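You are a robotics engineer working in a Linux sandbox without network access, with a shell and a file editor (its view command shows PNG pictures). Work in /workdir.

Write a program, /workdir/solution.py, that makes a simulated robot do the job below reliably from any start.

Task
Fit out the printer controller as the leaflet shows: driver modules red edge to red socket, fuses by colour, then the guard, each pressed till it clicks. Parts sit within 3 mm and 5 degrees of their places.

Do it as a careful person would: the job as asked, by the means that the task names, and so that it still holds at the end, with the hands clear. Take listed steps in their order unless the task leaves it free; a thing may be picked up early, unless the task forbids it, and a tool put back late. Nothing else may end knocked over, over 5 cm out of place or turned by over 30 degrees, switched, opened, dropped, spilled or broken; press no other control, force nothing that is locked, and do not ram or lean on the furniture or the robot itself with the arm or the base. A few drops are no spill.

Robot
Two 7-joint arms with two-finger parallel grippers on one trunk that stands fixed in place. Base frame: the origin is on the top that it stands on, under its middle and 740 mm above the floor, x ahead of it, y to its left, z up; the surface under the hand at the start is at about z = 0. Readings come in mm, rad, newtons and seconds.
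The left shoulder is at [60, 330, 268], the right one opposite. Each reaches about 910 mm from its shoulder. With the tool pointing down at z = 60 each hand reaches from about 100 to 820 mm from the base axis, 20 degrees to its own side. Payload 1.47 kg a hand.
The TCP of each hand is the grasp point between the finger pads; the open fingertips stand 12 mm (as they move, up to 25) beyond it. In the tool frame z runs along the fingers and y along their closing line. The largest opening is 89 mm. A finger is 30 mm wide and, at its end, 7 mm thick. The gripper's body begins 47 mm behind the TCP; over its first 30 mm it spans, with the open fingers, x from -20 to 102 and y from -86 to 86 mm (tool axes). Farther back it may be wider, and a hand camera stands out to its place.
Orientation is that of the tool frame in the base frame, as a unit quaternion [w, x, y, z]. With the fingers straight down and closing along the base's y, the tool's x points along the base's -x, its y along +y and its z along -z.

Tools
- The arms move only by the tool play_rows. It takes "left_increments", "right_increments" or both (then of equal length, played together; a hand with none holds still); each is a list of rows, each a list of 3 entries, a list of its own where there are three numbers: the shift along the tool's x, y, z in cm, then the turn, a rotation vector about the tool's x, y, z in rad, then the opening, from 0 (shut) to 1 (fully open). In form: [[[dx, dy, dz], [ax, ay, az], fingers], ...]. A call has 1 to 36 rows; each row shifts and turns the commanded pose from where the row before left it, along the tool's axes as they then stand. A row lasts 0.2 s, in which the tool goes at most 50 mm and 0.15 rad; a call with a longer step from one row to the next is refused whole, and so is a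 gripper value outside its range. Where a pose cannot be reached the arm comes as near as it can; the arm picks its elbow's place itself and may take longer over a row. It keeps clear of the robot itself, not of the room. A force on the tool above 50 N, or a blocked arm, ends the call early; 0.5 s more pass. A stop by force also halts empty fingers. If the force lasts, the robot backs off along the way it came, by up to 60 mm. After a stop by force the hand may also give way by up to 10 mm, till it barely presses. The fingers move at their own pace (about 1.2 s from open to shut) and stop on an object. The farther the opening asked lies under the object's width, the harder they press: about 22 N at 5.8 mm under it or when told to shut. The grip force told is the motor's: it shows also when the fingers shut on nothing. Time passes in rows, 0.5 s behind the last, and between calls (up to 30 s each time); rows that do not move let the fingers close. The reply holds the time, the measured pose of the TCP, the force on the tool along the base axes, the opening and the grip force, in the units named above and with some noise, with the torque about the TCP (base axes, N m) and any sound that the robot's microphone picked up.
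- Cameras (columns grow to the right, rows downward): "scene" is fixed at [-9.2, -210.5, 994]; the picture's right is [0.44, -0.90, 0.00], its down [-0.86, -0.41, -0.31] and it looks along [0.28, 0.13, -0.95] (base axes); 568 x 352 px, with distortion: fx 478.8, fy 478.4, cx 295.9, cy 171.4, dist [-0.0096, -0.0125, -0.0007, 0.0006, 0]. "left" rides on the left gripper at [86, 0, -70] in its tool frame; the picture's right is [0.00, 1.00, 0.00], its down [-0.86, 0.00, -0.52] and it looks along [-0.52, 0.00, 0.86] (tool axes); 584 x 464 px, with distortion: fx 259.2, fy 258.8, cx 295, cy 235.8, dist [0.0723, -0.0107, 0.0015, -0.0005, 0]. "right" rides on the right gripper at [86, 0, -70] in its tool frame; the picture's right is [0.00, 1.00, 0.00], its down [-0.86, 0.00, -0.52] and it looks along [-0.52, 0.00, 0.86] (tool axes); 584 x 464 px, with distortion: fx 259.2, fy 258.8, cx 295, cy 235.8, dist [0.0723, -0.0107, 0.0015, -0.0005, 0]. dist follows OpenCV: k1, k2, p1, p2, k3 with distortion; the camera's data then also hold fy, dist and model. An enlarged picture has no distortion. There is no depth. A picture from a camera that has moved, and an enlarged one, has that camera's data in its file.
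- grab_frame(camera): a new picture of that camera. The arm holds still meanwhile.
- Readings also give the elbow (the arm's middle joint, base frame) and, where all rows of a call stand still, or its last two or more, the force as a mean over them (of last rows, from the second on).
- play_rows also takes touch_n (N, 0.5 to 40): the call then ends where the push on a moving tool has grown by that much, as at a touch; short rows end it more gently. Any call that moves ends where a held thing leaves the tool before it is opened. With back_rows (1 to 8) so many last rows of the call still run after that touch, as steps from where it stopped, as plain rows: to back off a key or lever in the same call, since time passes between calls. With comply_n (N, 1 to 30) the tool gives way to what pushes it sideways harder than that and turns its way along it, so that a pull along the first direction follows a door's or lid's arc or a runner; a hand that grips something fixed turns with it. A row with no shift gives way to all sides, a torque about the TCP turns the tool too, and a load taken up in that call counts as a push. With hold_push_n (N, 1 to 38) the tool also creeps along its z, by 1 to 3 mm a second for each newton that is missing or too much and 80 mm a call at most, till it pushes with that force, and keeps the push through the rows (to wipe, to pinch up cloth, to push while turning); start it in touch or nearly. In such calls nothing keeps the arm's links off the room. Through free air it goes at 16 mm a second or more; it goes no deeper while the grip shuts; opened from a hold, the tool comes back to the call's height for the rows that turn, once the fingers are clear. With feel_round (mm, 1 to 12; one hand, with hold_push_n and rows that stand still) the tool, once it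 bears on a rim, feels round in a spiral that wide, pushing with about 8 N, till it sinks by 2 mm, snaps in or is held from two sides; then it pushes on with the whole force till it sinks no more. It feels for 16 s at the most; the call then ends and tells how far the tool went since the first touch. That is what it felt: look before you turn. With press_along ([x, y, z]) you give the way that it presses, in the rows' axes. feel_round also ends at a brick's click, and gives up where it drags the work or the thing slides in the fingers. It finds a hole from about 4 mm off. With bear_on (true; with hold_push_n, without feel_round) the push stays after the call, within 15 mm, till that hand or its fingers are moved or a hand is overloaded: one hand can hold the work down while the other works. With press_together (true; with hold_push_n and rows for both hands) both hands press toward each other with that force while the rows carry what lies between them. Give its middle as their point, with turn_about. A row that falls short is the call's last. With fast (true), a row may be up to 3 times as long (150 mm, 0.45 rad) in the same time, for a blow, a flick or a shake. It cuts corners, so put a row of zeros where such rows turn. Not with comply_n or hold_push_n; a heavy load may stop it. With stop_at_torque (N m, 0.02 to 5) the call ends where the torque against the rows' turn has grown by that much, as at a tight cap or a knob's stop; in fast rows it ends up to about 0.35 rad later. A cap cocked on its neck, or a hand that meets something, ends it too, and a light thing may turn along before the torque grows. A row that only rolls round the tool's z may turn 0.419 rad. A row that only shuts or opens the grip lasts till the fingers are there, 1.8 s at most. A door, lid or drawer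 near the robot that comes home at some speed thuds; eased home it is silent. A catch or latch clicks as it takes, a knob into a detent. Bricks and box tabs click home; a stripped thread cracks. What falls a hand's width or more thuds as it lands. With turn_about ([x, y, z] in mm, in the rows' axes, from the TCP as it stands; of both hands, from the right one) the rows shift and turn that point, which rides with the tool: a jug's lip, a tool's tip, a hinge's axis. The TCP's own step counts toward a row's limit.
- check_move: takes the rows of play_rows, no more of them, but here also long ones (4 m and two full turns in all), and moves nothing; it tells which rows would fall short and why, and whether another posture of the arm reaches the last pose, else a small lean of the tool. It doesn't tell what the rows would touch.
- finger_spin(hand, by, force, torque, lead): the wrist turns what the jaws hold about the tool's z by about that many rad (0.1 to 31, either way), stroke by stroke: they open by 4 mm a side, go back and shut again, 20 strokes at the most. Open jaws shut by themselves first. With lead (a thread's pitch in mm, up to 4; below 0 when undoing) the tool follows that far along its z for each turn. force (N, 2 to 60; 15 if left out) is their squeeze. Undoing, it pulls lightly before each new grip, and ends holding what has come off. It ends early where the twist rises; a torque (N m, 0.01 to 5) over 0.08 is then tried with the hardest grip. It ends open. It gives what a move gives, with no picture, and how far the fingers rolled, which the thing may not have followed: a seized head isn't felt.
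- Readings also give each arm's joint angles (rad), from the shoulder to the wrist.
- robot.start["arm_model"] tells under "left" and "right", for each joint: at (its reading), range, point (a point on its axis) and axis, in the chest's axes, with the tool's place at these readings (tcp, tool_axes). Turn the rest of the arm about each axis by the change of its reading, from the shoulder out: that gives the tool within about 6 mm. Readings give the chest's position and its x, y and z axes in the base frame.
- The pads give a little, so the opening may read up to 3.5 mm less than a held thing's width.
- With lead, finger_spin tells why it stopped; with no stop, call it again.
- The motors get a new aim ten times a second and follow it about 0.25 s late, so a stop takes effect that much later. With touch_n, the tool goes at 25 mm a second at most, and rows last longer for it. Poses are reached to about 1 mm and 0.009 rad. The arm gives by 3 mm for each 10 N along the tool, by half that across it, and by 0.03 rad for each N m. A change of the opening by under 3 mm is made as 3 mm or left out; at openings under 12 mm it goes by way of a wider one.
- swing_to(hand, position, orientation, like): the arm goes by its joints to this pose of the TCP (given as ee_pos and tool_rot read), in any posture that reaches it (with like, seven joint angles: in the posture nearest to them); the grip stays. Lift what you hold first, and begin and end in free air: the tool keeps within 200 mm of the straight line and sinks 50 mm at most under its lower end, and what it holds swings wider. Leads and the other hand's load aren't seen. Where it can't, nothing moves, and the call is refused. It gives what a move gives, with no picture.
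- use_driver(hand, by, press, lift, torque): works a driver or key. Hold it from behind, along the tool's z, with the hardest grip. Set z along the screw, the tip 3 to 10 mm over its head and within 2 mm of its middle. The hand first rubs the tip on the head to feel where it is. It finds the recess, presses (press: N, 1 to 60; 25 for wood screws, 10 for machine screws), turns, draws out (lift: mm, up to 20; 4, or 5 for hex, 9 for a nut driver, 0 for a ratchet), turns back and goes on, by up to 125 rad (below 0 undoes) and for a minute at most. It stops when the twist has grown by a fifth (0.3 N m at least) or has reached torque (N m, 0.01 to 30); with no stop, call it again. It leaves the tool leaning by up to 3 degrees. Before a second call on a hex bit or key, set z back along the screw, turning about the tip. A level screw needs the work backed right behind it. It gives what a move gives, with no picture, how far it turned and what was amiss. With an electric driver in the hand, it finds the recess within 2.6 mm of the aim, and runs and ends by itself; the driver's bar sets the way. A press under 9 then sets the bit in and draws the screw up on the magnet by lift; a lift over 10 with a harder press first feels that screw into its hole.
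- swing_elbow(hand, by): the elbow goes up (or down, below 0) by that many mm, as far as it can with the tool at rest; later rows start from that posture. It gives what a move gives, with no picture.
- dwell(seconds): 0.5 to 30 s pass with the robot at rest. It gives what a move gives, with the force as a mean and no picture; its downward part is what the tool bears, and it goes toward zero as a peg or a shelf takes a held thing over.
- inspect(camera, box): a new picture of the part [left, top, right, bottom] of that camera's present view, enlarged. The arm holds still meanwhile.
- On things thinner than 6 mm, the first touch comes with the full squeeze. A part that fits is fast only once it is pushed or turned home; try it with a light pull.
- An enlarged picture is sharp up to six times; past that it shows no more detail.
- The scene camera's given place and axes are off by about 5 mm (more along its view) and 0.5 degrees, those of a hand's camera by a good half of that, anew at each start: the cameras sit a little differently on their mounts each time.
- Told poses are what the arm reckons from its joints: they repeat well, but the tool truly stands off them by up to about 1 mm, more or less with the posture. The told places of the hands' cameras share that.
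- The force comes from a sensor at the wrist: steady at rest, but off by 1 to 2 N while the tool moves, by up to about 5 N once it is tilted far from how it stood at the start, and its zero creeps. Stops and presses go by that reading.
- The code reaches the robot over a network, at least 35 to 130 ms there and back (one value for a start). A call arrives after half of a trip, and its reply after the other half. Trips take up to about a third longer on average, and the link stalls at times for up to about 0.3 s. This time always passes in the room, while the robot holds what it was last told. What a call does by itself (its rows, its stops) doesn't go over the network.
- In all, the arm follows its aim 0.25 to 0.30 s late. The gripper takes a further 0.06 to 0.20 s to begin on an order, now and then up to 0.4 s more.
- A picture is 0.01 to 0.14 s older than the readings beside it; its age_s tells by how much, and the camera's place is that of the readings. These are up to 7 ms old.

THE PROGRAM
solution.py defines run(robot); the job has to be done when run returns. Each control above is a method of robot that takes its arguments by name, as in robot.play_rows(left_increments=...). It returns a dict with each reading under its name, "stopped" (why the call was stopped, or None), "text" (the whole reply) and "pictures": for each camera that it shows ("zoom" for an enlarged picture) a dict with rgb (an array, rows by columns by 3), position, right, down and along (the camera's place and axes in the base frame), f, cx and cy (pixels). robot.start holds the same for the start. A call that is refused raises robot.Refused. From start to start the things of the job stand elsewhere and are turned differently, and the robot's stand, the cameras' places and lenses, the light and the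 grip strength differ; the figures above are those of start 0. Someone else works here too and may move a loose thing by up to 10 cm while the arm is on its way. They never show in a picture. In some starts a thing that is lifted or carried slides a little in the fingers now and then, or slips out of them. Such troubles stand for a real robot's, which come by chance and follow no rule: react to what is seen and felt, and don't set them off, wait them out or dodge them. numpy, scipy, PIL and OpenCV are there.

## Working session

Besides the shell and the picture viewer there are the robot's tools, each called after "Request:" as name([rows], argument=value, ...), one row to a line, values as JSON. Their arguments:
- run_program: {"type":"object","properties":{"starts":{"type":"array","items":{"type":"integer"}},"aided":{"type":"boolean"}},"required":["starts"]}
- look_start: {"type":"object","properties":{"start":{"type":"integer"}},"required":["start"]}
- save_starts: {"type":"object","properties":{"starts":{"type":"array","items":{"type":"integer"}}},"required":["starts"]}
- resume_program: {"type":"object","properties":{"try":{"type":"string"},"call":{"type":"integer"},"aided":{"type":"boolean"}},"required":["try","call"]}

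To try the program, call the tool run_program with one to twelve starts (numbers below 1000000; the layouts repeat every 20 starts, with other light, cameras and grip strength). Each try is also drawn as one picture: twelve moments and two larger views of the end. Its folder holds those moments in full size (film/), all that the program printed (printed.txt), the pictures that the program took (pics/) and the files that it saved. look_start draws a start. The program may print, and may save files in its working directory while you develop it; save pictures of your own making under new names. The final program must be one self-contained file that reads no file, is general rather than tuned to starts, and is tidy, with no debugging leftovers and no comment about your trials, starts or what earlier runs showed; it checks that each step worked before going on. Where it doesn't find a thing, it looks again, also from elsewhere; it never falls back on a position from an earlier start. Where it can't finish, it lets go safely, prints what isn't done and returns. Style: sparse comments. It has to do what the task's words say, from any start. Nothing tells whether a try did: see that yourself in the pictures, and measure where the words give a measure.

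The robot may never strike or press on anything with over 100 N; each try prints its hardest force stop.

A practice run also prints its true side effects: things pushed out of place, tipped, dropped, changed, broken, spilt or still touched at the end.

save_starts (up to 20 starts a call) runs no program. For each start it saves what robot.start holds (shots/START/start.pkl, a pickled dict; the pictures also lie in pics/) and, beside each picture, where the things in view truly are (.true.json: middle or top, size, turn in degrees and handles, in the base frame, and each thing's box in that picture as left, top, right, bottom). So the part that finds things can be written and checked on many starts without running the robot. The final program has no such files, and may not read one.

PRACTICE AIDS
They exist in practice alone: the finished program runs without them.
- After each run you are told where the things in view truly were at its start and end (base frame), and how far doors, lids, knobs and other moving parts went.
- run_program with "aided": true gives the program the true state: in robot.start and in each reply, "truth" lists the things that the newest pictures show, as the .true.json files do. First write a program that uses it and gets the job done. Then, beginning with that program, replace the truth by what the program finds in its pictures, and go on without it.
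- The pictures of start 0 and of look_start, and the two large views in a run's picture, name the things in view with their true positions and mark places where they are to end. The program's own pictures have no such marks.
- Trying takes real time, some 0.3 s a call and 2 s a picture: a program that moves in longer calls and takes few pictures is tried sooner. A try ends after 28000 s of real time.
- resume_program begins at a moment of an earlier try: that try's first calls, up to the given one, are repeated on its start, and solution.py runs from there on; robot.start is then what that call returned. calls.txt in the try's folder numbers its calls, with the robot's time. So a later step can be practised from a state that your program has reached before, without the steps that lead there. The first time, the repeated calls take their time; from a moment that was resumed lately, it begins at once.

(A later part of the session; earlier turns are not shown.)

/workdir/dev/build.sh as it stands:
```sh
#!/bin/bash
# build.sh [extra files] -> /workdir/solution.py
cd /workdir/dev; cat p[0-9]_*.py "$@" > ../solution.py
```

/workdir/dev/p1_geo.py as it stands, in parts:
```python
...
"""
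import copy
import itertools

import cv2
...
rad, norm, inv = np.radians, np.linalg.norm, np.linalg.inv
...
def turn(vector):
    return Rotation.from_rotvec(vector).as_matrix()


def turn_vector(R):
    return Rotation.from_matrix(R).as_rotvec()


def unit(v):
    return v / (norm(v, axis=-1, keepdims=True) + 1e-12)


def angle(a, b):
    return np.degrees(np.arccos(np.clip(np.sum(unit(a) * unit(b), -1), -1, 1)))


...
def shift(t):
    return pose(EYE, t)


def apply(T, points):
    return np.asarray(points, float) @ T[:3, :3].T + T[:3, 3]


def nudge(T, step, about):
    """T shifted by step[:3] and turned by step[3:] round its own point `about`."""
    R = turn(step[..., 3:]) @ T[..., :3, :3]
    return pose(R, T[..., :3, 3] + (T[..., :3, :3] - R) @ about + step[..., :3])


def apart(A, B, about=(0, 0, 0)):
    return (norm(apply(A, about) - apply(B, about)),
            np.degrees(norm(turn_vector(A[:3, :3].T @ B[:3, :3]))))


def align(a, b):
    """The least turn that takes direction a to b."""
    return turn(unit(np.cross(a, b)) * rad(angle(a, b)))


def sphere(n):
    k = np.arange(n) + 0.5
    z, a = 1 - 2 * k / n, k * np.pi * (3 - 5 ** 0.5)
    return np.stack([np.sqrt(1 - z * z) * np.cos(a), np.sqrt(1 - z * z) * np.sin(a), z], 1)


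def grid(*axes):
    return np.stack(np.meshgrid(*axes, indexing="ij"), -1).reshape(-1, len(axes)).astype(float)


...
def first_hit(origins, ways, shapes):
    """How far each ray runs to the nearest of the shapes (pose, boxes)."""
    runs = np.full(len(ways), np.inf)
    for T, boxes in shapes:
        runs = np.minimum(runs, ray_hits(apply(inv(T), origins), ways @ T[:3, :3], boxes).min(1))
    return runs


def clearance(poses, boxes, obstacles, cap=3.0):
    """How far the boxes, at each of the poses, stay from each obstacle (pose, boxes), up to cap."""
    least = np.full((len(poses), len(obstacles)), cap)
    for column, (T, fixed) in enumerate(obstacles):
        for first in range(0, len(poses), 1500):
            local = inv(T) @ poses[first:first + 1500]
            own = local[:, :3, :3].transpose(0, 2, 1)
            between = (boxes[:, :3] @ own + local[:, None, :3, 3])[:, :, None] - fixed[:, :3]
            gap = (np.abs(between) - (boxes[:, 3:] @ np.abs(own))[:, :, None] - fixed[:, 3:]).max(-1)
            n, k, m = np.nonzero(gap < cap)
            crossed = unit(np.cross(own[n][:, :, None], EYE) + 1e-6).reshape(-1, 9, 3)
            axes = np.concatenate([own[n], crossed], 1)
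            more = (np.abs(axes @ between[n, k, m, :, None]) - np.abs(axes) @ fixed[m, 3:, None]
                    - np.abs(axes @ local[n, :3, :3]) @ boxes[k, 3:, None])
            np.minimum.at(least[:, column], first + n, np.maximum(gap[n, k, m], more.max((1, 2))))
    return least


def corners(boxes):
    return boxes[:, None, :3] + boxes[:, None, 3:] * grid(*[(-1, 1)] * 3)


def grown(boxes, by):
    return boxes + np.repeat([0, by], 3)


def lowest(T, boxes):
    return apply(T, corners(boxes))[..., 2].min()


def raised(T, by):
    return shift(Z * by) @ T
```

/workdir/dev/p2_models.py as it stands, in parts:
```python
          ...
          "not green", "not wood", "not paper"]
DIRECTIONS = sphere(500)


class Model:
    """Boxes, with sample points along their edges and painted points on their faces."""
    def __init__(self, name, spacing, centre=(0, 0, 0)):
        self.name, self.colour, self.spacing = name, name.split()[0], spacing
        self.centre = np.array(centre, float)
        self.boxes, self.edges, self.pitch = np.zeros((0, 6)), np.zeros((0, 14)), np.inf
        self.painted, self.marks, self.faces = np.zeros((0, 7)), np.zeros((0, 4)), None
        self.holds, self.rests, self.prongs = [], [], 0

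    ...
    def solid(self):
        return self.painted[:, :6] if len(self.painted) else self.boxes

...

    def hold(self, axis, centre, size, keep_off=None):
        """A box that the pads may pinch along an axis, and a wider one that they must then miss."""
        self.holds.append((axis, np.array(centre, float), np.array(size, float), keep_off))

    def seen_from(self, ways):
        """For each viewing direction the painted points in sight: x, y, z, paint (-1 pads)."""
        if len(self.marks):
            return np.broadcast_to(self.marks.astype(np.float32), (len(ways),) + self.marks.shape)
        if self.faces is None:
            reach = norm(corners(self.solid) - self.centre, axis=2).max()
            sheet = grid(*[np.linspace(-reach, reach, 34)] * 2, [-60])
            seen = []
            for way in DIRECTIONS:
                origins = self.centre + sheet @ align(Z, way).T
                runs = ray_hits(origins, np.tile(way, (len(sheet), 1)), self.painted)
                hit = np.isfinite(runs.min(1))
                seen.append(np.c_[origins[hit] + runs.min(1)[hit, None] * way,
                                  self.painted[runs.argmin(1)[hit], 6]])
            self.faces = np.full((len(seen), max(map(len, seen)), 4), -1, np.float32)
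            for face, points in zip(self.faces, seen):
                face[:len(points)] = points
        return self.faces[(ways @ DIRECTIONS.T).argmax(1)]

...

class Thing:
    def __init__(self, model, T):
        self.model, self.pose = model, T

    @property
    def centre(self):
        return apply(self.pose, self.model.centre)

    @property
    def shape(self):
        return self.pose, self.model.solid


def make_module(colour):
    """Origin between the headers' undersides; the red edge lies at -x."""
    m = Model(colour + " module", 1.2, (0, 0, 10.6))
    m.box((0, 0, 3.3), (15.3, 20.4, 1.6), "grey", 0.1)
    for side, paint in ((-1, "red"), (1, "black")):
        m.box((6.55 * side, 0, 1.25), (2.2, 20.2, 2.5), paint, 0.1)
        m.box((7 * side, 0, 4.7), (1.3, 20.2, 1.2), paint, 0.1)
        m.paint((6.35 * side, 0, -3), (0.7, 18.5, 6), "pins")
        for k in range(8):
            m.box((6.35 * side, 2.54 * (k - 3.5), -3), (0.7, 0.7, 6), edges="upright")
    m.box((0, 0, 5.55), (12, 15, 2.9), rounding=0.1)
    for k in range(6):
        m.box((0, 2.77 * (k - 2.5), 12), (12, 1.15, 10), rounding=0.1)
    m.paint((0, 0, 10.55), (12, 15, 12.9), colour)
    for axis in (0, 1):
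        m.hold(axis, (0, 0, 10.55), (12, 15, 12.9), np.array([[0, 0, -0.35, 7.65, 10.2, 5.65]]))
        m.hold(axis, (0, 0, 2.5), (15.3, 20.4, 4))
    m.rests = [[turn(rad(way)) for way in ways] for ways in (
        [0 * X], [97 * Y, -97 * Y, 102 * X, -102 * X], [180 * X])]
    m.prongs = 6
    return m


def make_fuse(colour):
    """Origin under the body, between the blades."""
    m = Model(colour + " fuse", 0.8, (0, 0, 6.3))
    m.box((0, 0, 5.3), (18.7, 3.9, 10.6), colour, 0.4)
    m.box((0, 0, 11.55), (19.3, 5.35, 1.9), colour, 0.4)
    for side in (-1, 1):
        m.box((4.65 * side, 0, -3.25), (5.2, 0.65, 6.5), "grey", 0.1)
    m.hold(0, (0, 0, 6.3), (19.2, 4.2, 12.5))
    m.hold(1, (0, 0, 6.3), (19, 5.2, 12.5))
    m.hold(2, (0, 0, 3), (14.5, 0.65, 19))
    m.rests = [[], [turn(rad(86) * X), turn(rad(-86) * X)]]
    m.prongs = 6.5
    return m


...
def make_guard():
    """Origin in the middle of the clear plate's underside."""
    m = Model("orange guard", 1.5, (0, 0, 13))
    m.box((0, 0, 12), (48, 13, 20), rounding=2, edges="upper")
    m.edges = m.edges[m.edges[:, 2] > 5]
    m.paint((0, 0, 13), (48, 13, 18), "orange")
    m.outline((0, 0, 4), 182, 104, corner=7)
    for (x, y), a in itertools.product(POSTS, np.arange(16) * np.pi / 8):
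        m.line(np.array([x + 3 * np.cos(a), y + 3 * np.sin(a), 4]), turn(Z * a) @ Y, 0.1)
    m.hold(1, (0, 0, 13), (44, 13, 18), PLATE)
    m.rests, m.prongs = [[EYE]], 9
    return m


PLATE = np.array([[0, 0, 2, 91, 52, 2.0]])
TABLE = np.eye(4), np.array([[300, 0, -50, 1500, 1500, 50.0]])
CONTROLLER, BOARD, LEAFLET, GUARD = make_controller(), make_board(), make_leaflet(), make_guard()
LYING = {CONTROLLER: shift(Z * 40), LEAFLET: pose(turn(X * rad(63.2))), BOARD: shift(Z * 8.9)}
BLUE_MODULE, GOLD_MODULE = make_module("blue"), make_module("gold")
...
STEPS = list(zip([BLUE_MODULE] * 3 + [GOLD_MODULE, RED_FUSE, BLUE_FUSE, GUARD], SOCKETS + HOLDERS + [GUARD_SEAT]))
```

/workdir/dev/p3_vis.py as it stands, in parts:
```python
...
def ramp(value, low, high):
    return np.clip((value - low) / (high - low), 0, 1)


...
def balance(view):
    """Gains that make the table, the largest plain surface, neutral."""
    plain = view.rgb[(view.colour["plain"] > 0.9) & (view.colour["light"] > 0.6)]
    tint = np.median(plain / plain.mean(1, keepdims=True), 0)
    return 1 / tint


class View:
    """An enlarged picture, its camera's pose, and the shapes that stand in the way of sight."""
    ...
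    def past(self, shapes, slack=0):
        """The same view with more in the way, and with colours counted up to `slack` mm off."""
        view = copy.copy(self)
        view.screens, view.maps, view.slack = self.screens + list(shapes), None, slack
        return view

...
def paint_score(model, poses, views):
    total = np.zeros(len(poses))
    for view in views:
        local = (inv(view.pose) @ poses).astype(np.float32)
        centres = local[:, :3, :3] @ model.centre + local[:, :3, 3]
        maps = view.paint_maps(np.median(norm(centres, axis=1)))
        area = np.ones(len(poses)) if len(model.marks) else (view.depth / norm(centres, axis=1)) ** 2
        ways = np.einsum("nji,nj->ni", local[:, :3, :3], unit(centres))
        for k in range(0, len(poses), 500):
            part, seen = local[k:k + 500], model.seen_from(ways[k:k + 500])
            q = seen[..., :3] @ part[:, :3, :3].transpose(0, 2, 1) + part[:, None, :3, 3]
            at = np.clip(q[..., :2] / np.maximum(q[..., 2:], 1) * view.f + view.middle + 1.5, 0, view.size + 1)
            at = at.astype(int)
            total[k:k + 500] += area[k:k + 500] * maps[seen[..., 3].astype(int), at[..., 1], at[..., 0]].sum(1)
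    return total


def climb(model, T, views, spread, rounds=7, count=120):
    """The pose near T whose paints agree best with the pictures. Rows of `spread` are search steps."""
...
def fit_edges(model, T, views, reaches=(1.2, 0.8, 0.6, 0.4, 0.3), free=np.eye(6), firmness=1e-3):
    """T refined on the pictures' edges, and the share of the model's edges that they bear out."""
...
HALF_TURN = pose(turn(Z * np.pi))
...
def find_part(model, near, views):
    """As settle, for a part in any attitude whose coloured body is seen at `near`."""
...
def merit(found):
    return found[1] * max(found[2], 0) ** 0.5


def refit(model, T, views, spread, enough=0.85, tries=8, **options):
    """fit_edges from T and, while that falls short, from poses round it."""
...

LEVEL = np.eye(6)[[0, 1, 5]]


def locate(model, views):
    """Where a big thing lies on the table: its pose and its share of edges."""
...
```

View /workdir/v/a.png

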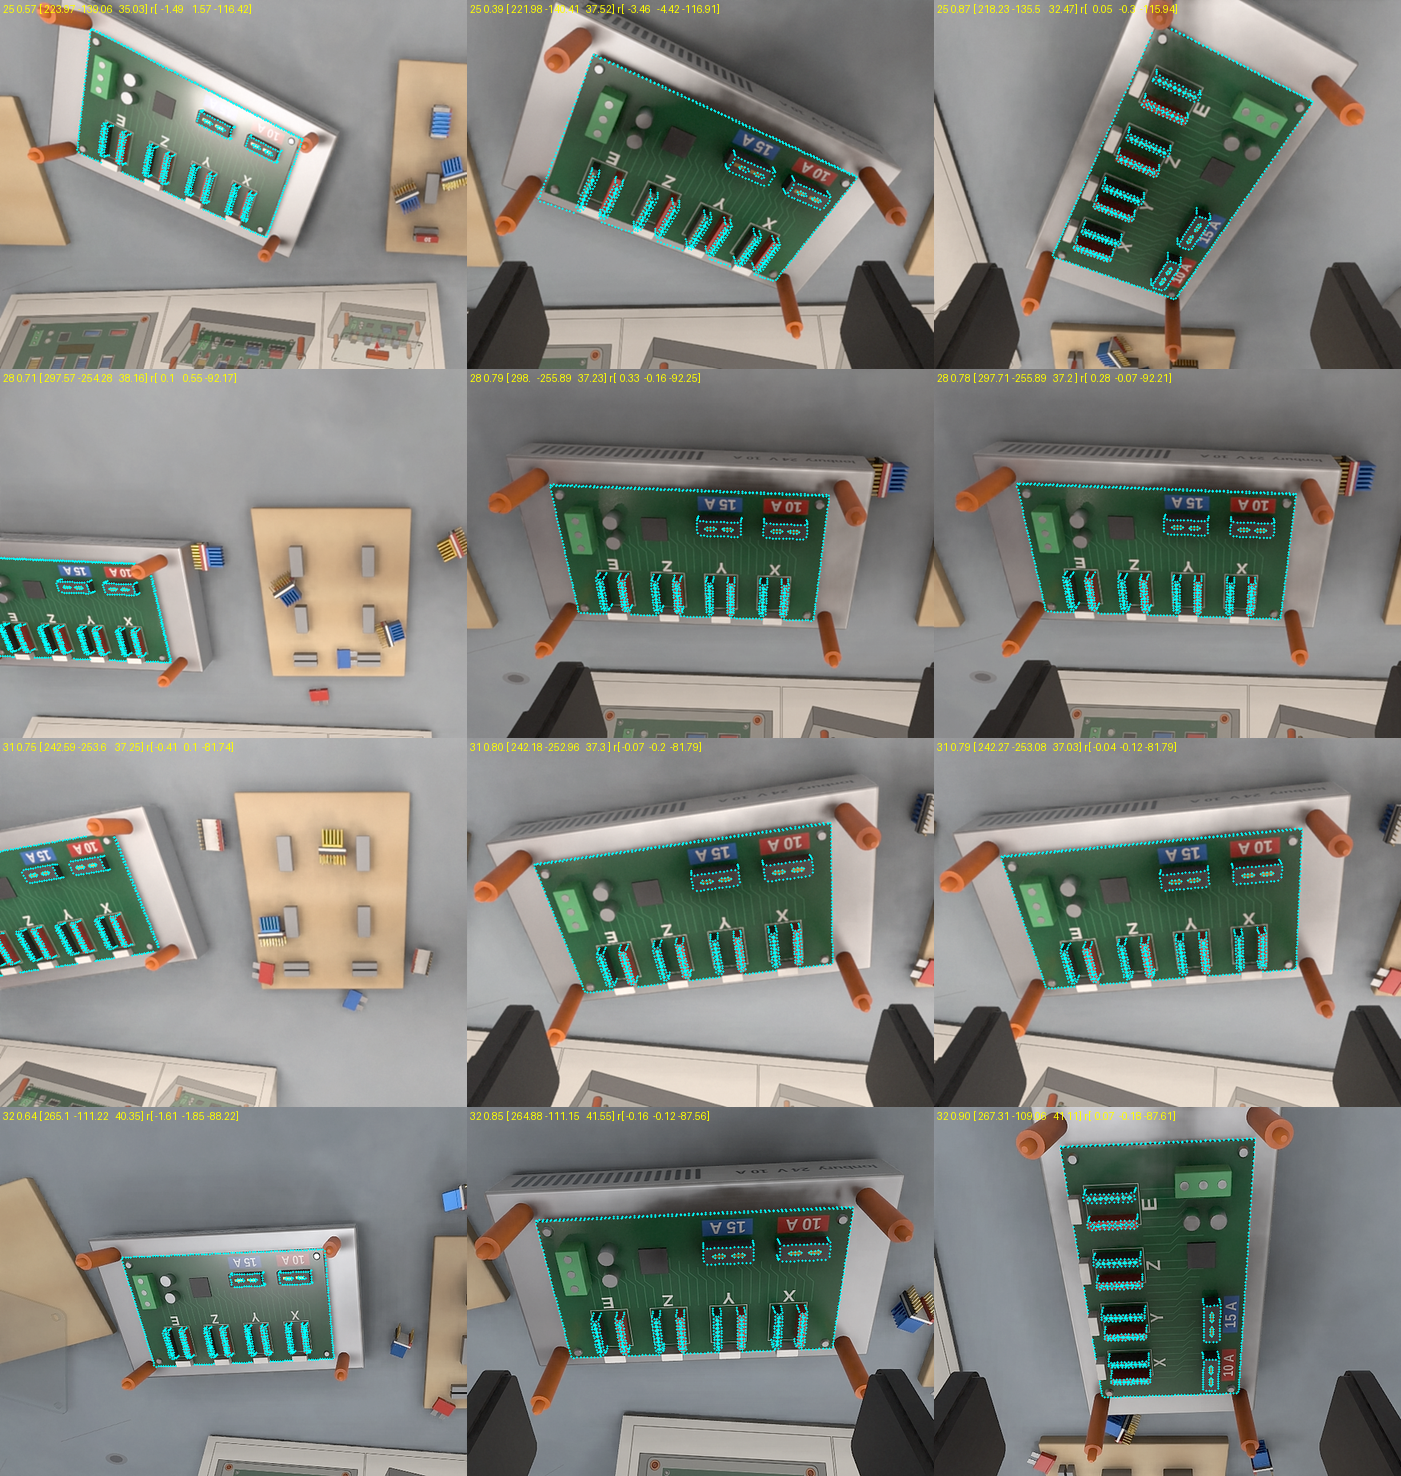

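```bash
cd /workdir/dev; python3 - <<'E'
s=open('p1_geo.py').read()
s=s.replace("import copy\nimport itertools\n","import collections\nimport copy\nimport functools\nimport itertools\n")
s=s.replace("    return turn(unit(np.cross(a, b)) * rad(angle(a, b)))","    return turn(unit(np.cross(a, b)) * rad(angle(a, b))[..., None])")
a=s.index('def clearance'); b=s.index('def corners')
s=s[:a]+'''def clearance(poses, boxes, obstacles, cap=3.0):
    """How far the boxes, at each of the poses, stay from the obstacles (pose, boxes), up to cap."""
    least = np.full(len(poses), float(cap))
    for (T, fixed), first in itertools.product(obstacles, range(0, len(poses), 1500)):
        local = inv(T) @ poses[first:first + 1500]
        own = local[:, :3, :3].transpose(0, 2, 1)
        between = (boxes[:, :3] @ own + local[:, None, :3, 3])[:, :, None] - fixed[:, :3]
        gap = (np.abs(between) - (boxes[:, 3:] @ np.abs(own))[:, :, None] - fixed[:, 3:]).max(-1)
        n, k, m = np.nonzero(gap < cap)
        crossed = unit(np.cross(own[n][:, :, None], EYE) + 1e-6).reshape(-1, 9, 3)
        axes = np.concatenate([own[n], crossed], 1)
        more = (np.abs(axes @ between[n, k, m, :, None]) - np.abs(axes) @ fixed[m, 3:, None]
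                - np.abs(axes @ local[n, :3, :3]) @ boxes[k, 3:, None])
        np.minimum.at(least, first + n, np.maximum(gap[n, k, m], more.max((1, 2))))
    return least


'''+s[b:]
s=s.replace('''def lowest(T, boxes):
    return apply(T, corners(boxes))[..., 2].min()


def raised(T, by):
    return shift(Z * by) @ T
''','''def lowest(T, boxes):
    return (T[..., 2, :3] @ corners(boxes).reshape(-1, 3).T).min(-1) + T[..., 2, 3]


def raised(T, by):
    return shift(np.multiply.outer(by, Z)) @ T
''')
open('p1_geo.py','w').write(s)

s=open('p2_models.py').read()
s=s.replace('''DIRECTIONS = sphere(500)
''','''DIRECTIONS = sphere(500)
# A box that the pads may pinch along an axis, and wider boxes that they must then miss.
Hold = collections.namedtuple("Hold", "axis centre size keep_off cost for_pressing")
''')
a=s.index('    def hold(self'); b=s.index('    def seen_from')
s=s[:a]+'''    def hold(self, axis, centre, size, keep_off=NOTHING, cost=0.0, for_pressing=False):
        self.holds.append(Hold(axis, np.array(centre, float), np.array(size, float), keep_off, cost, for_pressing))

'''+s[b:]
s=s.replace('DIRECTIONS = sphere(500)\n','DIRECTIONS, NOTHING = sphere(500), np.zeros((0, 6))\n')
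s=s.replace("self.boxes, self.edges, self.pitch = np.zeros((0, 6)), np.zeros((0, 14)), np.inf","self.boxes, self.glass, self.edges, self.pitch = NOTHING, NOTHING, np.zeros((0, 14)), np.inf")
s=s.replace("self.holds, self.rests, self.prongs = [], [], 0","self.holds, self.rests, self.prongs, self.grain = [], [], 0, 1.0")
s=s.replace("            seen = []\n","            self.grain, seen = (2 * reach / 33) ** 2, []\n")
a=s.index('class Thing'); b=s.index('def make_module')
s=s[:a]+'''class Thing:
    """A model at a pose. With a carrier (an arm, the controller) it rides along."""

    def __init__(self, model, T, carrier=None):
        self.model, self.carrier = model, carrier
        self.pose = T

    @property
    def pose(self):
        return self.carrier.pose @ self.local if self.carrier else self.local

    @pose.setter
    def pose(self, T):
        self.local = inv(self.carrier.pose) @ T if self.carrier else T

    @property
    def centre(self):
        return apply(self.pose, self.model.centre)

    @property
    def shape(self):
        return self.pose, self.model.solid


'''+s[b:]
s=s.replace('''    for axis in (0, 1):
        m.hold(axis, (0, 0, 10.55), (12, 15, 12.9), np.array([[0, 0, -0.35, 7.65, 10.2, 5.65]]))
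        m.hold(axis, (0, 0, 2.5), (15.3, 20.4, 4))
    m.rests = [[turn(rad(way)) for way in ways] for ways in (
        [0 * X], [97 * Y, -97 * Y, 102 * X, -102 * X], [180 * X])]
''','''    base = np.array([[0, 0, -0.35, 7.65, 10.2, 5.65]])
    for axis, cost in ((0, 0.2), (1, 0)):
        m.hold(axis, (0, 0, 10.55), (12, 15, 12.9), base, cost, True)
        m.hold(axis, (0, 0, 2.5), (15.3, 20.4, 4), cost=0.1)
    m.hold(2, (0, 0, 5.5), (13.4, 15, 23), cost=0.6)
    m.rests = turn(rad([97 * Y, -97 * Y, 102 * X, -102 * X]))
''')
s=s.replace('''    m.hold(0, (0, 0, 6.3), (19.2, 4.2, 12.5))
    m.hold(1, (0, 0, 6.3), (19, 5.2, 12.5))
    m.hold(2, (0, 0, 3), (14.5, 0.65, 19))
    m.rests = [[], [turn(rad(86) * X), turn(rad(-86) * X)]]
''','''    m.hold(0, (0, 0, 6.3), (19.2, 4.2, 12.5), cost=0.2, for_pressing=True)
    m.hold(1, (0, 0, 6.3), (19, 5.2, 12.5), for_pressing=True)
    m.hold(2, (0, 0, 3), (14.5, 0.65, 19), cost=0.8)
    m.rests = turn(rad([86 * X, -86 * X]))
''')
s=s.replace('''    m.hold(1, (0, 0, 13), (44, 13, 18), PLATE)
    m.rests, m.prongs = [[EYE]], 9
''','''    m.glass = np.array([[0, 0, 2, 91, 52, 2.0]])
    m.hold(1, (0, 0, 13), (44, 13, 18), m.glass, for_pressing=True)
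    m.rests, m.prongs = EYE[None], 9
''')
s=s.replace("PLATE = np.array([[0, 0, 2, 91, 52, 2.0]])\n","")
open('p2_models.py','w').write(s)

s=open('p3_vis.py').read()
s=s.replace("tint = np.median(plain / plain.mean(1, keepdims=True), 0)\n    return 1 / tint","return 1 / np.median(plain / (plain.mean(1, keepdims=True) + 0.01), 0)")
s=s.replace("    return total\n","    return total * model.grain\n")
s=s.replace("LEVEL = np.eye(6)[[0, 1, 5]]\n","LEVEL, UPRIGHT = np.eye(6)[[0, 1, 5]], np.eye(6)[[0, 1, 2, 5]]\n")
open('p3_vis.py','w').write(s)
E
cat > p4_arm.py <<'E'
# ---------------------------------------------------------------- arms

DOWN = np.diag([-1.0, 1, -1])
LENS, SIGHT = np.array([86.0, 0, -70]), unit(np.array([-0.518, 0, 0.8555]))
MOUNT = pose(np.c_[Y, np.cross(SIGHT, Y), SIGHT], LENS)
WIDEST = 88.9


def fingertip(width):
    """How far the fingertips stand beyond the TCP."""
    return (55 ** 2 - (width / 2 - 9) ** 2) ** 0.5 - 30


def finger_boxes(width, opening):
    """The room that the fingers take up between two openings."""
    tip = fingertip(width)
    return np.array([box for side in (-1, 1) for box in (
        [0, side * ((width + opening) / 4 + 3.5), tip - 19, 15, (opening - width) / 4 + 3.5, 19],
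        [0, side * (opening / 2 + 11), tip - 27, 9, 4.5, 20])])


def hand_boxes(width, opening):
    return np.vstack([finger_boxes(width, opening), [0, 0, -41, 24, opening / 2 + 46, 37],
                      [62, 0, -76, 42, 30, 17], [0, 0, -165, 45, 58, 88]])


class Arm:
    def __init__(self, robot, side):
        self.robot, self.side, self.sign = robot, side, 1 if side == "left" else -1
        self.shoulder = np.array([60, 330 * self.sign, 268])
        self.mount, self.gains, self.opening, self.clicks = MOUNT, None, WIDEST, 0
        self.read(robot.start)
        self.aim = self.pose

    def read(self, reply):
        self.reply, self.stopped = reply, reply.get("stopped")
        value = {key[len(self.side) + 1:]: reply[key] for key in reply if key.startswith(self.side + "_")}
        self.pose = pose(Rotation.from_quat(np.roll(value["tool_rot"], -1)).as_matrix(), value["ee_pos"])
        self.width, self.force = value["width"], np.array(value["wrist_force"])
        self.clicks += "snap" in str(reply.get("heard"))

    def heading(self, points):
        out = points - self.shoulder
        return np.arctan2(out[..., 1], out[..., 0])

    def posture(self, tools):
        """The tool's lean as a rotation vector, and its twist: 0 with the camera away from the shoulder."""
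        lean = align(-Z, tools[..., :3, 2])
        side = np.einsum("...ji,...j->...i", lean, tools[..., :3, 0])
        twist = np.arctan2(side[..., 1], side[..., 0]) - self.heading(tools[..., :3, 3])
        return turn_vector(lean), (twist + np.pi) % (2 * np.pi) - np.pi

    def tool(self, points, twist, lean=0 * Z):
        return pose(turn(lean) @ turn(np.multiply.outer(self.heading(points) + twist + np.pi, Z)) @ DOWN, points)

    def clearance(self, tools, boxes, obstacles, cap=3.0):
        """As clearance, with the wrist, which stands out towards the shoulder."""
        back = tools[:, :3, 3] - 247 * tools[:, :3, 2]
        inward = unit((self.shoulder - back) * (1, 1, 0)) @ EYE
        inward = np.einsum("nij,nj->ni", align(-Z, tools[:, :3, 2]), inward)
        wrists = pose(tools[:, :3, :3], back + 76 * inward)
        return np.minimum(clearance(tools, boxes, obstacles, cap),
                          clearance(wrists, np.array([[0, 0, 0, 48, 48, 48.0]]), obstacles, cap))

    def rows(self, goals, step, swing):
        rows, T = [], self.aim
        for goal in goals:
            way, spin = goal[:3, 3] - T[:3, 3], turn_vector(T[:3, :3].T @ goal[:3, :3])
            n = int(max(norm(way) / step, norm(spin) / swing)) + 1
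            for k in range(n):
                R = T[:3, :3] @ turn(spin * k / n)
                rows.append([(way @ R / n / 10).tolist(), (spin / n).tolist(), self.opening / WIDEST])
            T = goal
        return rows

    def still(self, count):
        return [[[0, 0, 0], [0, 0, 0], self.opening / WIDEST]] * count

    def play(self, rows, **options):
        for k in range(0, len(rows), 36):
            self.read(self.robot.play_rows(**{self.side + "_increments": rows[k:k + 36]}, **options))
            if self.stopped:
                break
        return not self.stopped

    def move(self, *goals, step=40, swing=0.14, **options):
        """Plays rows through the goals. The aim follows the pose that the robot was told to hold."""
        start = self.aim
        self.play(self.rows(goals, step, swing) + self.still(2), **options)
        self.aim = goals[-1]
        if self.stopped:
            way = unit(goals[-1][:3, 3] - start[:3, 3])
            self.aim = shift(way * (way @ (self.pose - self.aim)[:3, 3])) @ self.aim
        off, turned = apart(self.aim, self.pose)
        if (off > 1.8 or turned > 0.9) and (self.stopped or norm(self.force) < 6):
            self.aim = self.pose
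        return not self.stopped and off < 5

    def jaws(self, opening):
        self.opening = float(np.clip(opening, 0, WIDEST))
        return self.play(self.still(4))

    def reaches(self, *goals):
        reply = self.robot.check_move(**{self.side + "_increments": self.rows(goals, 400, 0.8)})
        return not reply.get(self.side + " hand would fall short")

    def zoom(self, point, span):
        """An enlarged picture that spans about that many mm round the point."""
        eye = self.pose @ self.mount
        q = apply(inv(eye), point)
        size = np.array([584, 464])
        half = np.clip(span / 2 / q[2] * 259 / 232, 1 / 6, 0.84) * size / 2
        flat = q[:2] / q[2]
        middle = np.clip(flat * (1 + 0.07 * min(flat @ flat, 1.5)) * 259 + size / 2, half, size - half)
        box = np.r_[middle - half, middle + half].round().astype(int).tolist()
        picture = self.robot.inspect(camera=self.side, box=box)["pictures"]["zoom"]
        if self.gains is None:
            self.gains = balance(View(picture, eye, 1, []))
        return View(picture, eye, self.gains, [(self.pose, hand_boxes(self.width, self.width)[:5])])


def calibrate(tools, sightings):
    """The camera's mount and the controller's pose, from its poses as seen from several tool poses."""
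    points = grid((-60, 60), (-30, 30), (0, 9))
    first = tools[0] @ MOUNT @ sightings[0]

    def unpack(x):
        return MOUNT @ pose(turn(x[3:6] / 100), x[:3]), nudge(first, x[6:] / (1, 1, 1, 100, 100, 100), 0 * Z)

    def misses(x):
        mount, T = unpack(x)
        gaps = [apply(at @ mount @ seen, points) - apply(T, points) for at, seen in zip(tools, sightings)]
        return np.r_[np.ravel(gaps) / 0.5, x[:3] / 3, x[3:6] / 1.2, (T - LYING[CONTROLLER])[2] * (300, 300, 0, 3)]

    fit = least_squares(misses, np.zeros(12), loss="soft_l1")
    return *unpack(fit.x), np.sqrt(np.mean(fit.fun[:-10] ** 2)) / 2


# ---------------------------------------------------------------- grips

Grip = collections.namedtuple("Grip", "hold opening pose")


@functools.cache
def grips(model, index):
    """For one of the model's holds: poses of the part in the tool frame, and how poor each grip is."""
    hold = model.holds[index]
    tip, spins = fingertip(hold.size[hold.axis]), turn(np.outer(rad(np.arange(0, 360, 5)), Y))
    turns = np.concatenate([spins, HALF_TURN[:3, :3] @ spins]) @ align(EYE[hold.axis], Y)
    offsets = grid((-15, -12, -9, -5, 0, 5, 9, 12, 15), [0], tip - np.arange(-5, 10, 0.75))
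    face = grid(*[[0] if k == hold.axis else np.linspace(-0.45, 0.45, 8) for k in range(3)]) * hold.size
    face = (face @ turns.transpose(0, 2, 1))[:, None] + offsets[:, None]
    patch = (ramp(15 - np.abs(face[..., 0]), 0, 1) * ramp(tip - face[..., 2], 0, 1)).mean(-1)
    poses = pose(turns[:, None], offsets - (turns @ hold.centre)[:, None])
    costs = hold.cost + 1.5 * (1 - patch) ** 2 + 0.01 * np.abs(offsets[:, 0])
    return poses[patch > 0.16], costs[patch > 0.16]


def backed_off(tools, by):
    """The tool poses moved as nearly upwards as the plane of the pads allows."""
    closing = tools[..., :3, 1]
    return shift(unit(Z - closing * closing[..., 2:]) * by) @ tools


def centred(T, hold):
    """A part's pose in the tool frame after the jaws have squared and centred it."""
    axis = T[:3, hold.axis]
    T = nudge(T, np.r_[0, 0, 0, turn_vector(align(axis, Y * np.sign(axis[1])))], hold.centre)
    return shift(-Y * apply(T, hold.centre)[1]) @ T


E
cat > p5_task.py <<'E'
# ---------------------------------------------------------------- the job

class Trouble(Exception):
    """Something is not as planned or as last seen."""


STATIONS = {"left": [(270, 0, -120), (330, 250, 0), (330, -160, 0), (400, 60, 90), (240, 180, -90)],
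            "right": [(290, -340, 150), (330, -520, 0), (330, -170, 60), (400, -380, -60)]}
PARKING = {"left": (260, 600, 340), "right": (230, -660, 340)}


class Scene:
    """What is known of the table, and how an arm moves over it and looks at it."""

    def __init__(self, robot):
        self.left, self.right = Arm(robot, "left"), Arm(robot, "right")
        self.arm, self.big, self.loose, self.fitted, self.held = self.right, {}, [], [], None

    def things(self):
        return [*self.big.values(), *self.loose, *self.fitted]

    def obstacles(self, without=None):
        return [TABLE] + [(t.pose, np.vstack([t.model.solid, t.model.glass])) for t in self.things() if t is not without]

    def sights(self, views, thing=None):
        """The views with all other things in the way."""
        shapes = [t.shape for t in self.things() + [self.held] if t and t is not thing]
        return [view.past(shapes) for view in views]

    def missing(self):
        models = [model for model, _ in STEPS]
        for thing in filter(None, self.loose + self.fitted + [self.held]):
            models.remove(thing.model)
        return [model for model in dict.fromkeys(models) if (model is GUARD) == (self.arm is self.right)]

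    def route(self, start, goal, load=None):
        """Tool poses that lead from over one pose to over another, above all that stands on the table."""
        arm, share = self.arm, np.linspace(0, 1, 25)
        (lean, twist), (last_lean, last_twist) = arm.posture(start), arm.posture(goal)
        line = arm.tool(start[:3, 3] + np.outer(share, (goal - start)[:3, 3]),
                        twist + share * (last_twist - twist), lean + np.outer(share, last_lean - lean))
        hand = hand_boxes(0, arm.opening + 10)
        load = load or self.held
        low = lowest(line, hand)
        if load:
            bulk = np.vstack([load.model.solid, load.model.glass])
            low = np.minimum(low, lowest(line @ load.local, bulk))
        obstacles = [thing.shape for thing in self.big.values()]
        for floor in (95, 140, 200, 290) if LEAFLET in self.big else (290,):
            way = raised(line, np.maximum(floor - low, 0))
            if arm.clearance(way, hand, obstacles, 15).min() > 14 and (
                    not load or clearance(way @ load.local, bulk, obstacles, 15).min() > 14):
                return list(way[::3])
        return None

    def go(self, *goals, **options):
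        if not self.arm.move(*goals, **options):
            raise Trouble(f"the {self.arm.side} arm was stopped: {self.arm.stopped or 'out of reach'}")

    def travel(self, goal):
        """Goes to the goal, feeling its way where that lies low. False if there is no way there."""
        way = self.route(self.arm.aim, goal)
        if not way or not self.arm.reaches(*way, goal):
            return False
        self.go(*way, step=30 if self.held else 45)
        if apart(way[-1], goal)[0] > 0.5:
            self.go(goal, step=5, touch_n=5)
        return True

    def use(self, arm):
        """Parks the arm at work and takes up the other."""
        if arm is not self.arm:
            self.arm.opening = WIDEST
            spot = np.array(PARKING[self.arm.side], float)
            if not any(self.travel(self.arm.tool(spot, rad(twist))) for twist in (90 * -self.arm.sign, 0, 90 * self.arm.sign)):
                raise Trouble(f"the {self.arm.side} arm cannot get out of the way")
            self.arm = arm

    def glimpses(self, point, span, distance, thing=None):
        """Pictures of a point from one side after another."""
        arm, shapes = self.arm, [t.shape for t in self.things() if t is not thing]
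        if not self.held:
            arm.opening = WIDEST
        for twist in rad([-95, 10, 110, -45, 60, -140, 145]) * arm.sign:
            goal = arm.tool(point, twist) @ shift(-LENS - SIGHT * distance)
            way = unit(apply(goal, LENS) - point)
            if first_hit((point + 10 * way)[None], way[None], shapes)[0] > distance and self.travel(goal):
                yield arm.zoom(point, span)

    def overviews(self):
        """Wide pictures from one station after another, once the big things have been found in them."""
        arm, views = self.arm, []
        unseen = [CONTROLLER, LEAFLET, BOARD] if arm is self.left else [CONTROLLER]
        for x, y, twist in STATIONS[arm.side]:
            if self.travel(arm.tool(np.array([x, y, 330.0]), rad(twist))):
                views += [arm.zoom((x, y + side * arm.sign, 0), 380) for side in (130, -150)]
                for model in list(unseen):
                    others = [thing.shape for thing in self.big.values() if thing.model not in unseen]
                    T, share = locate(model, [view.past(others) for view in views])
                    if share > 0.45:
                        self.big.setdefault(model, Thing(model, T)).pose = T
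                        unseen.remove(model)
                if not unseen:
                    yield views
        if unseen:
            raise Trouble(f"the {unseen[0].name} is not to be seen")

    def sight_controller(self, view):
        controller = self.big[CONTROLLER]
        views = self.sights([view], controller)
        T = climb(CONTROLLER, controller.pose, views, UPRIGHT * (2, 2, 2, 0, 0, 0.015))[0]
        T = refit(CONTROLLER, T, views, UPRIGHT * (1, 1, 2, 0, 0, 0.01), 0.75, 4,
                  reaches=(4, 3, 2, 1.3, 0.8, 0.5), free=UPRIGHT)[0]
        return fit_edges(CONTROLLER, T, views, (1, 0.7, 0.5, 0.5, 0.5))

    def calibrate(self):
        """Finds how the hand's camera sits on its mount by looking at the controller from several sides."""
        next(self.overviews())
        arm, controller, tools, sightings = self.arm, self.big[CONTROLLER], [], []
        for view in self.glimpses(controller.centre, 170, 215, controller):
            T, share = self.sight_controller(view)
            if share > 0.6:
                tools.append(arm.pose)
                sightings.append(inv(view.pose) @ T)
            if len(tools) >= 3:
                mount, T, scatter = calibrate(tools, sightings)
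                if scatter < 0.15 * len(tools):
                    arm.mount, controller.pose = mount, T
                    return
        raise Trouble("the controller does not look the same from all sides")

    def coloured(self):
        """The known shapes whose colours could be taken for a part's."""
        return [(t.pose, grown(t.model.solid[2 * (t.model is CONTROLLER):], 12 if t.model is LEAFLET else 2))
                for t in self.things() + [self.held] if t and t.model is not BOARD]

    def examine(self, near):
        """Measures the part that lies near a point and adds it to the loose ones."""
        views = []
        for view in self.glimpses(near, 130 if self.arm is self.right else 70, 215):
            views += self.sights([view])
            if len(views) < 2:
                continue
            spots = {model: spot(views, model.colour, near, self.coloured()) for model in self.missing()}
            finds = {model: find_part(model, at, views) for model, (at, amount) in spots.items() if amount > 0.04}
            if not finds and len(views) > 2:
                return False
            model = max(finds, key=lambda model: merit(finds[model]), default=None)
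            if model and finds[model][1] > 0.9 - 0.1 * len(views):
                self.loose.append(Thing(model, finds[model][0]))
                return True
        return False

    def survey(self, model):
        """Forgets the loose parts and finds them anew, looking on till one of the model is among them."""
        self.loose, visited = [], []
        if self.arm.mount is MOUNT:
            self.calibrate()
        for views in self.overviews():
            ground = [TABLE, self.big[BOARD].shape, self.big[CONTROLLER].shape]
            while self.missing():
                colours = {"orange"} if self.arm is self.right else {"blue", "gold", "red"}
                blobs = [blob for view in views for colour in colours for blob in view.blobs(colour, self.coloured(), ground)
                         if all(norm(blob[1] - point) > 9 for point in visited)]
                if not blobs or len(visited) > 20:
                    break
                visited.append(max(blobs, key=lambda blob: blob[0])[1])
                self.examine(visited[-1])
            if any(thing and thing.model is model for thing in self.loose + [self.held]):
                return
        raise Trouble(f"no {model.name} is to be seen")


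E
cat > x5.py <<'E'
def truth_of(robot,names=None): return robot.alltruth
def run(robot):
    import time
    r=Spy(robot); j=Scene(r); t0=time.time()
    _fp=find_part
    def fp(model,at,views):
        t=time.time(); f=_fp(model,at,views); print('   find',model.name,len(views),at.round(),f'{f[1]:.2f} {f[2]:.0f} {time.time()-t:.1f}s zoom#{_n[0]-1}',file=LOG); return f
    globals()['find_part']=fp
    try:
        j.use(j.left); j.survey(BLUE_MODULE)
    except Trouble as e: print('TROUBLE',e)
    state(j)
    compare(j,r)
    print(f'{time.time()-t0:.0f}s real, {j.arm.reply["time"]:.0f}s sim, {_n[0]} pictures')
E
cat > x_common.py <<'E'


import pickle
_n=[0]
LOG=open('log.txt','w',buffering=1) if __import__('os').getcwd()!='/workdir/dev' else __import__('sys').stdout
def keep(name,obj):
    pickle.dump(obj,open(f'{_n[0]:03d}_{name}.pkl','wb')); _n[0]+=1
class Spy:
    def __init__(s,robot): s.r=robot; s.start=robot.start; s.Refused=robot.Refused; s.truth={}; s.last=robot.start; s.n=0; s.seen={}
    def __getattr__(s,k):
        def f(**a):
            r=getattr(s.r,k)(**a); s.n+=1
            if k in('inspect','grab_frame'):
                keep('zoom',dict(s.last,**r,camera=a['camera'])); s.truth=r.get('truth')
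                for t in s.truth or []: s.seen[(t['name'],tuple(t['centre']))]=t
            elif k!='check_move':
                s.last=r; side='left' if 'left_increments' in a or a.get('hand')=='left' else 'right'
                o={x:y for x,y in a.items() if 'increments' not in x}
                extra={k:v for k,v in r.items() if not k.startswith(('left','right','chest','truth','text','pictures','time','stopped','arm_model'))}
                print(f"[{s.n}] {side[0]} {len(a.get(side+'_increments',[]))} {o or ''} t={r['time']:.1f} p={r[side+'_ee_pos']} w={r[side+'_width']} F={r[side+'_wrist_force']} el={r[side+'_elbow'][2]:.0f} q={np.round(r[side+'_joint angles'],1).tolist()} {r['stopped'] or ''} {extra or ''}",file=LOG)
            else:
                bad=[v for x,v in r.items() if 'fall short' in x and v]
                if bad: print(f'[{s.n}] check: {str(bad)[:200]}',file=LOG)
            return r
        return f
def show(T): return f"{T[:3,3].round(2)} r{np.degrees(turn_vector(T[:3,:3])).round(2)}"
def state(j,name='state'):
    f=lambda ts:[(t.model.name,t.pose) for t in ts]
    pickle.dump(dict(big=f(j.big.values()),loose=f(j.loose),fitted=f(j.fitted),mounts={a.side:(a.mount,a.gains) for a in (j.left,j.right)}),open(name+'.pkl','wb'))
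NAMES={'blue module':'blue driver module','gold module':'gold driver module','red fuse':'red blade fuse','blue fuse':'blue blade fuse','orange guard':'board guard','controller':'printer controller','board':'module board','leaflet':'controller leaflet'}
def compare(j,r):
    out=[]
    for t in j.things():
        c=apply(t.pose,corners(np.vstack([t.model.solid,t.model.glass]))).reshape(-1,3)
        l=corners(t.model.solid).reshape(-1,3); c=apply(t.pose,(l.min(0)+l.max(0))/2)
        if t.model is LEAFLET: c=apply(t.pose,[0,148.5,0])
        if t.model in (CONTROLLER,BOARD): c=t.centre
        cand=[x for x in r.seen.values() if x['name']==NAMES[t.model.name]]
        if not cand: out.append(f'{t.model.name} ?'); continue
        x=min(cand,key=lambda x:norm(c-x['centre']))
        out.append(f"{t.model.name} {(c-x['centre']).round().astype(int).tolist()} {angle(t.pose[:3,2],Z):.0f}/{x['tilt']}")
    print('; '.join(out), '| missing',[m.name for m in j.missing()])
np.set_printoptions(suppress=True)
E
sed -i 's/finger_boxes(r\[side+._width.\]))/hand_boxes(r[side+"_width"],r[side+"_width"])[:5])/' t_common.py; grep -n hand_boxes t_common.py; ./build.sh x_common.py x5.py; cd ..; python3 -c "
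import os;os.chdir('/workdir/dev');exec(open('/workdir/solution.py').read())"
```

```text
23:    return View(p,T@mount,gains,[(T,hand_boxes(r[side+"_width"],r[side+"_width"])[:5])])
```

Request:
run_program(starts=[0,21], aided=true)

```text
start 0: the program ran to its end; ended at 108 s after 58 calls; force stops 0; side effects: none; picture: runs/013_start0/film.png
truly, at the start (base frame, mm): printer controller middle [304.0, -179.0, 40.0], turned -81.0 degrees; blue driver module middle [270.0, 28.0, 16.0], turned -145.0 degrees; blue driver module middle [219.0, -19.0, 16.0], turned -37.0 degrees; blue driver module middle [305.0, -15.0, 22.0], turned -90.0 degrees; gold driver module middle [233.0, 91.0, 11.0], turned 90.0 degrees; red blade fuse middle [315.0, 7.0, 11.0], turned 146.0 degrees; blue blade fuse middle [345.0, 45.0, 20.0], turned -90.0 degrees; board guard middle [275.0, -443.0, 20.0], turned -51.0 degrees; controller leaflet middle [499.0, -207.0, 133.0], turned -92.0 degrees; module board middle [290.0, 15.0, 10.0], turned -90.0 degrees; guard board middle [310.0, -415.0, 5.0], turned -87.0 degrees
truly, at the end (base frame, mm): printer controller middle [304.0, -179.0, 40.0], turned -81.0 degrees; blue driver module middle [270.0, 28.0, 16.0], turned -145.0 degrees; blue driver module middle [219.0, -19.0, 16.0], turned -37.0 degrees; blue driver module middle [305.0, -15.0, 22.0], turned -90.0 degrees; gold driver module middle [233.0, 91.0, 11.0], turned 90.0 degrees; red blade fuse middle [315.0, 7.0, 11.0], turned 146.0 degrees; blue blade fuse middle [345.0, 45.0, 20.0], turned -90.0 degrees; board guard middle [275.0, -443.0, 20.0], turned -51.0 degrees; module board middle [290.0, 15.0, 10.0], turned -90.0 degrees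; controller leaflet middle [499.0, -207.0, 133.0], turned -92.0 degrees; guard board middle [310.0, -415.0, 5.0], turned -87.0 degrees
controller [1, 0, 0] 0/0; leaflet [-27, 1, 0] 63/0; board [0, 0, -1] 0/0; red fuse [0, 1, 0] 86/86; blue module [0, 0, 1] 98/97; blue module [0, 0, 1] 1/0; blue module [0, 0, 1] 98/97; gold module [0, 0, 1] 74/74; blue fuse [0, 0, 1] 0/0 | missing []
131s real, 108s sim, 20 pictures

start 21: the program ran to its end; ended at 235 s after 107 calls; force stops 0; side effects: none; picture: runs/013_start21/film.png
truly, at the start (base frame, mm): printer controller middle [227.0, -151.0, 40.0], turned 3.0 degrees; blue driver module middle [255.0, 95.0, 22.0], turned -90.0 degrees; blue driver module middle [220.0, -13.0, 12.0], turned -49.0 degrees; blue driver module middle [255.0, 35.0, 22.0], turned -90.0 degrees; gold driver module middle [212.0, 59.0, 16.0], turned 162.0 degrees; red blade fuse middle [328.0, 41.0, 2.0], turned -7.0 degrees; blue blade fuse middle [299.0, 142.0, 2.0], turned 97.0 degrees; board guard middle [221.0, -416.0, 20.0], turned 81.0 degrees; controller leaflet middle [473.0, -85.0, 133.0], turned -85.0 degrees; module board middle [240.0, 65.0, 10.0], turned -90.0 degrees; guard board middle [240.0, -395.0, 5.0], turned -70.0 degrees
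truly, at the end (base frame, mm): printer controller middle [227.0, -151.0, 40.0], turned 3.0 degrees; blue driver module middle [255.0, 95.0, 22.0], turned -90.0 degrees; blue driver module middle [220.0, -13.0, 12.0], turned -49.0 degrees; blue driver module middle [255.0, 35.0, 22.0], turned -90.0 degrees; gold driver module middle [212.0, 59.0, 16.0], turned 162.0 degrees; red blade fuse middle [328.0, 41.0, 2.0], turned -7.0 degrees; blue blade fuse middle [299.0, 142.0, 2.0], turned 97.0 degrees; board guard middle [221.0, -416.0, 20.0], turned 81.0 degrees; module board middle [240.0, 65.0, 10.0], turned -90.0 degrees; controller leaflet middle [473.0, -85.0, 133.0], turned -85.0 degrees; guard board middle [240.0, -395.0, 5.0], turned -70.0 degrees
controller [0, 0, 0] 0/0; leaflet [-25, -12, 0] 63/0; board [0, 0, -1] 0/0; blue module [0, 0, 1] 0/0; blue fuse [0, 0, 1] 87/86; blue module [0, 0, 1] 1/0; red fuse [0, 0, 1] 86/86; gold module [0, 0, 2] 97/97; blue module [-4, -2, 1] 170/180 | missing []
289s real, 235s sim, 35 pictures
```

```bash
cd /workdir; cut -c1-200 runs/013_start21/log.txt | grep -v '^\[.*\] l ' | head -70; grep '^\[.*\] [lr] ' runs/013_start21/log.txt | cut -c1-170 | head -14
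```

```text
[2] r 28  t=6.2 p=[229.0, -659.8, 340.2] w=88.7 F=[0.3, -0.1, 0.0] el=504 q=[0.2, -0.8, -0.9, 2.0, -0.6, 1.6, -1.0]  
   find blue module 2 [254.  35.  25.] 0.45 233 0.7s zoom#10
   find red fuse 2 [256.  47.   9.] 0.00 -47 0.5s zoom#10
   find blue fuse 2 [254.  35.  25.] 0.28 182 0.6s zoom#10
   find blue module 3 [254.  35.  27.] 0.55 204 0.7s zoom#11
   find red fuse 3 [256.  43.  15.] 0.22 -92 0.6s zoom#11
   find blue fuse 3 [254.  35.  27.] 0.29 159 0.7s zoom#11
   find blue module 4 [254.  35.  27.] 0.68 189 1.0s zoom#12
   find blue fuse 4 [254.  35.  27.] 0.28 133 0.9s zoom#12
   find blue module 2 [302. 142.   5.] 0.17 142 0.5s zoom#14
   find blue fuse 2 [302. 142.   5.] 0.81 215 0.4s zoom#14
   find blue module 2 [254.  96.  28.] 0.59 218 0.5s zoom#16
   find blue module 3 [254.  96.  28.] 0.73 179 0.7s zoom#17
   find red fuse 3 [254. 104.  14.] 0.19 -95 0.6s zoom#17
   find red fuse 2 [326.  35.   9.] 0.85 207 0.5s zoom#19
   find gold module 2 [204.  59.  21.] 0.86 126 0.8s zoom#21
   find blue module 2 [218. -15.  -2.] 0.37 8 0.6s zoom#23
   find blue module 3 [218. -13.  -6.] 0.49 60 1.0s zoom#24
   find blue module 4 [218. -13.  -6.] 0.07 -26 1.1s zoom#25
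   find blue module 5 [218. -13.  -6.] 0.22 -35 1.3s zoom#26
   find blue module 6 [218. -13.  -6.] 0.05 -27 1.5s zoom#27
   find blue module 7 [218. -13.  -6.] 0.09 -31 1.8s zoom#28
   find blue module 2 [218. -16.  -2.] 0.06 -12 0.6s zoom#30
   find blue module 3 [220. -14.  -6.] 0.09 -24 0.7s zoom#31
   find blue module 4 [220. -14.  -6.] 0.44 40 0.9s zoom#32
   find blue module 5 [220. -14.  -6.] 0.39 23 1.2s zoom#33
   find blue module 6 [220. -14.  -6.] 0.32 -31 1.5s zoom#34
[2] r 28  t=6.2 p=[229.0, -659.8, 340.2] w=88.7 F=[0.3, -0.1, 0.0] el=504 q=[0.2, -0.8, -0.9, 2.0, -0.6, 1.6, -1.0]  
[4] l 12  t=9.2 p=[269.8, -0.5, 330.2] w=88.7 F=[0.0, 0.5, 0.2] el=563 q=[0.9, -0.3, 0.1, 2.1, 0.0, 1.4, -2.1]  
[8] l 11  t=17.7 p=[201.0, -155.0, 314.5] w=88.7 F=[-0.2, 0.3, 0.1] el=555 q=[1.0, 0.1, 0.3, 1.7, -0.0, 1.4, -1.6]  
[9] l 35 {'touch_n': 5} t=25.3 p=[201.4, -155.1, 152.7] w=88.7 F=[-0.2, 0.0, 0.0] el=544 q=[1.0, 0.2, 0.3, 2.0, -0.1, 0.9, -1.6]  
[12] l 22  t=30.5 p=[238.1, -170.7, 313.2] w=88.7 F=[-0.4, 0.1, 0.2] el=547 q=[1.0, 0.2, 0.3, 1.6, -0.0, 1.4, 0.2]  
[13] l 35 {'touch_n': 5} t=38.1 p=[238.2, -170.7, 151.2] w=88.7 F=[-0.2, 0.5, 0.7] el=535 q=[1.0, 0.3, 0.2, 1.9, -0.1, 0.9, 0.2]  
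[16] l 14  t=41.6 p=[214.9, -171.6, 314.4] w=88.7 F=[-0.2, 0.0, 0.1] el=549 q=[1.0, 0.2, 0.3, 1.6, -0.1, 1.4, -0.7]  
[17] l 35 {'touch_n': 5} t=49.2 p=[214.8, -171.5, 152.9] w=88.7 F=[-0.6, 0.0, 0.2] el=537 q=[1.0, 0.3, 0.3, 1.9, -0.1, 0.9, -0.7]  
[20] l 16  t=53.2 p=[269.4, 0.1, 329.3] w=88.7 F=[-0.2, 0.1, 0.0] el=563 q=[0.9, -0.3, 0.1, 2.1, 0.0, 1.4, -2.1]  
[24] l 27  t=64.5 p=[329.4, 249.8, 329.3] w=88.7 F=[-0.4, 0.2, 0.0] el=528 q=[0.1, -0.7, 0.1, 2.3, 0.1, 1.5, -0.1]  
[28] l 26  t=74.2 p=[226.7, 16.9, 129.7] w=88.7 F=[0.0, 0.0, 0.5] el=565 q=[0.9, -0.2, 0.2, 2.6, 0.1, 0.8, -1.6]  
[31] l 19  t=78.7 p=[265.5, 10.1, 130.3] w=88.7 F=[-0.2, 0.0, 0.4] el=565 q=[0.7, -0.2, 0.3, 2.5, 0.1, 0.8, 0.1]  
[34] l 19  t=85.1 p=[264.5, 48.8, 130.0] w=88.7 F=[0.0, 0.3, 0.1] el=562 q=[0.4, -0.3, 0.5, 2.6, 0.2, 0.8, 1.7]  
[37] l 27  t=93.3 p=[243.3, 3.7, 130.0] w=88.7 F=[-0.2, 0.0, 0.1] el=565 q=[0.8, -0.2, 0.3, 2.5, 0.1, 0.8, -0.8]  
```

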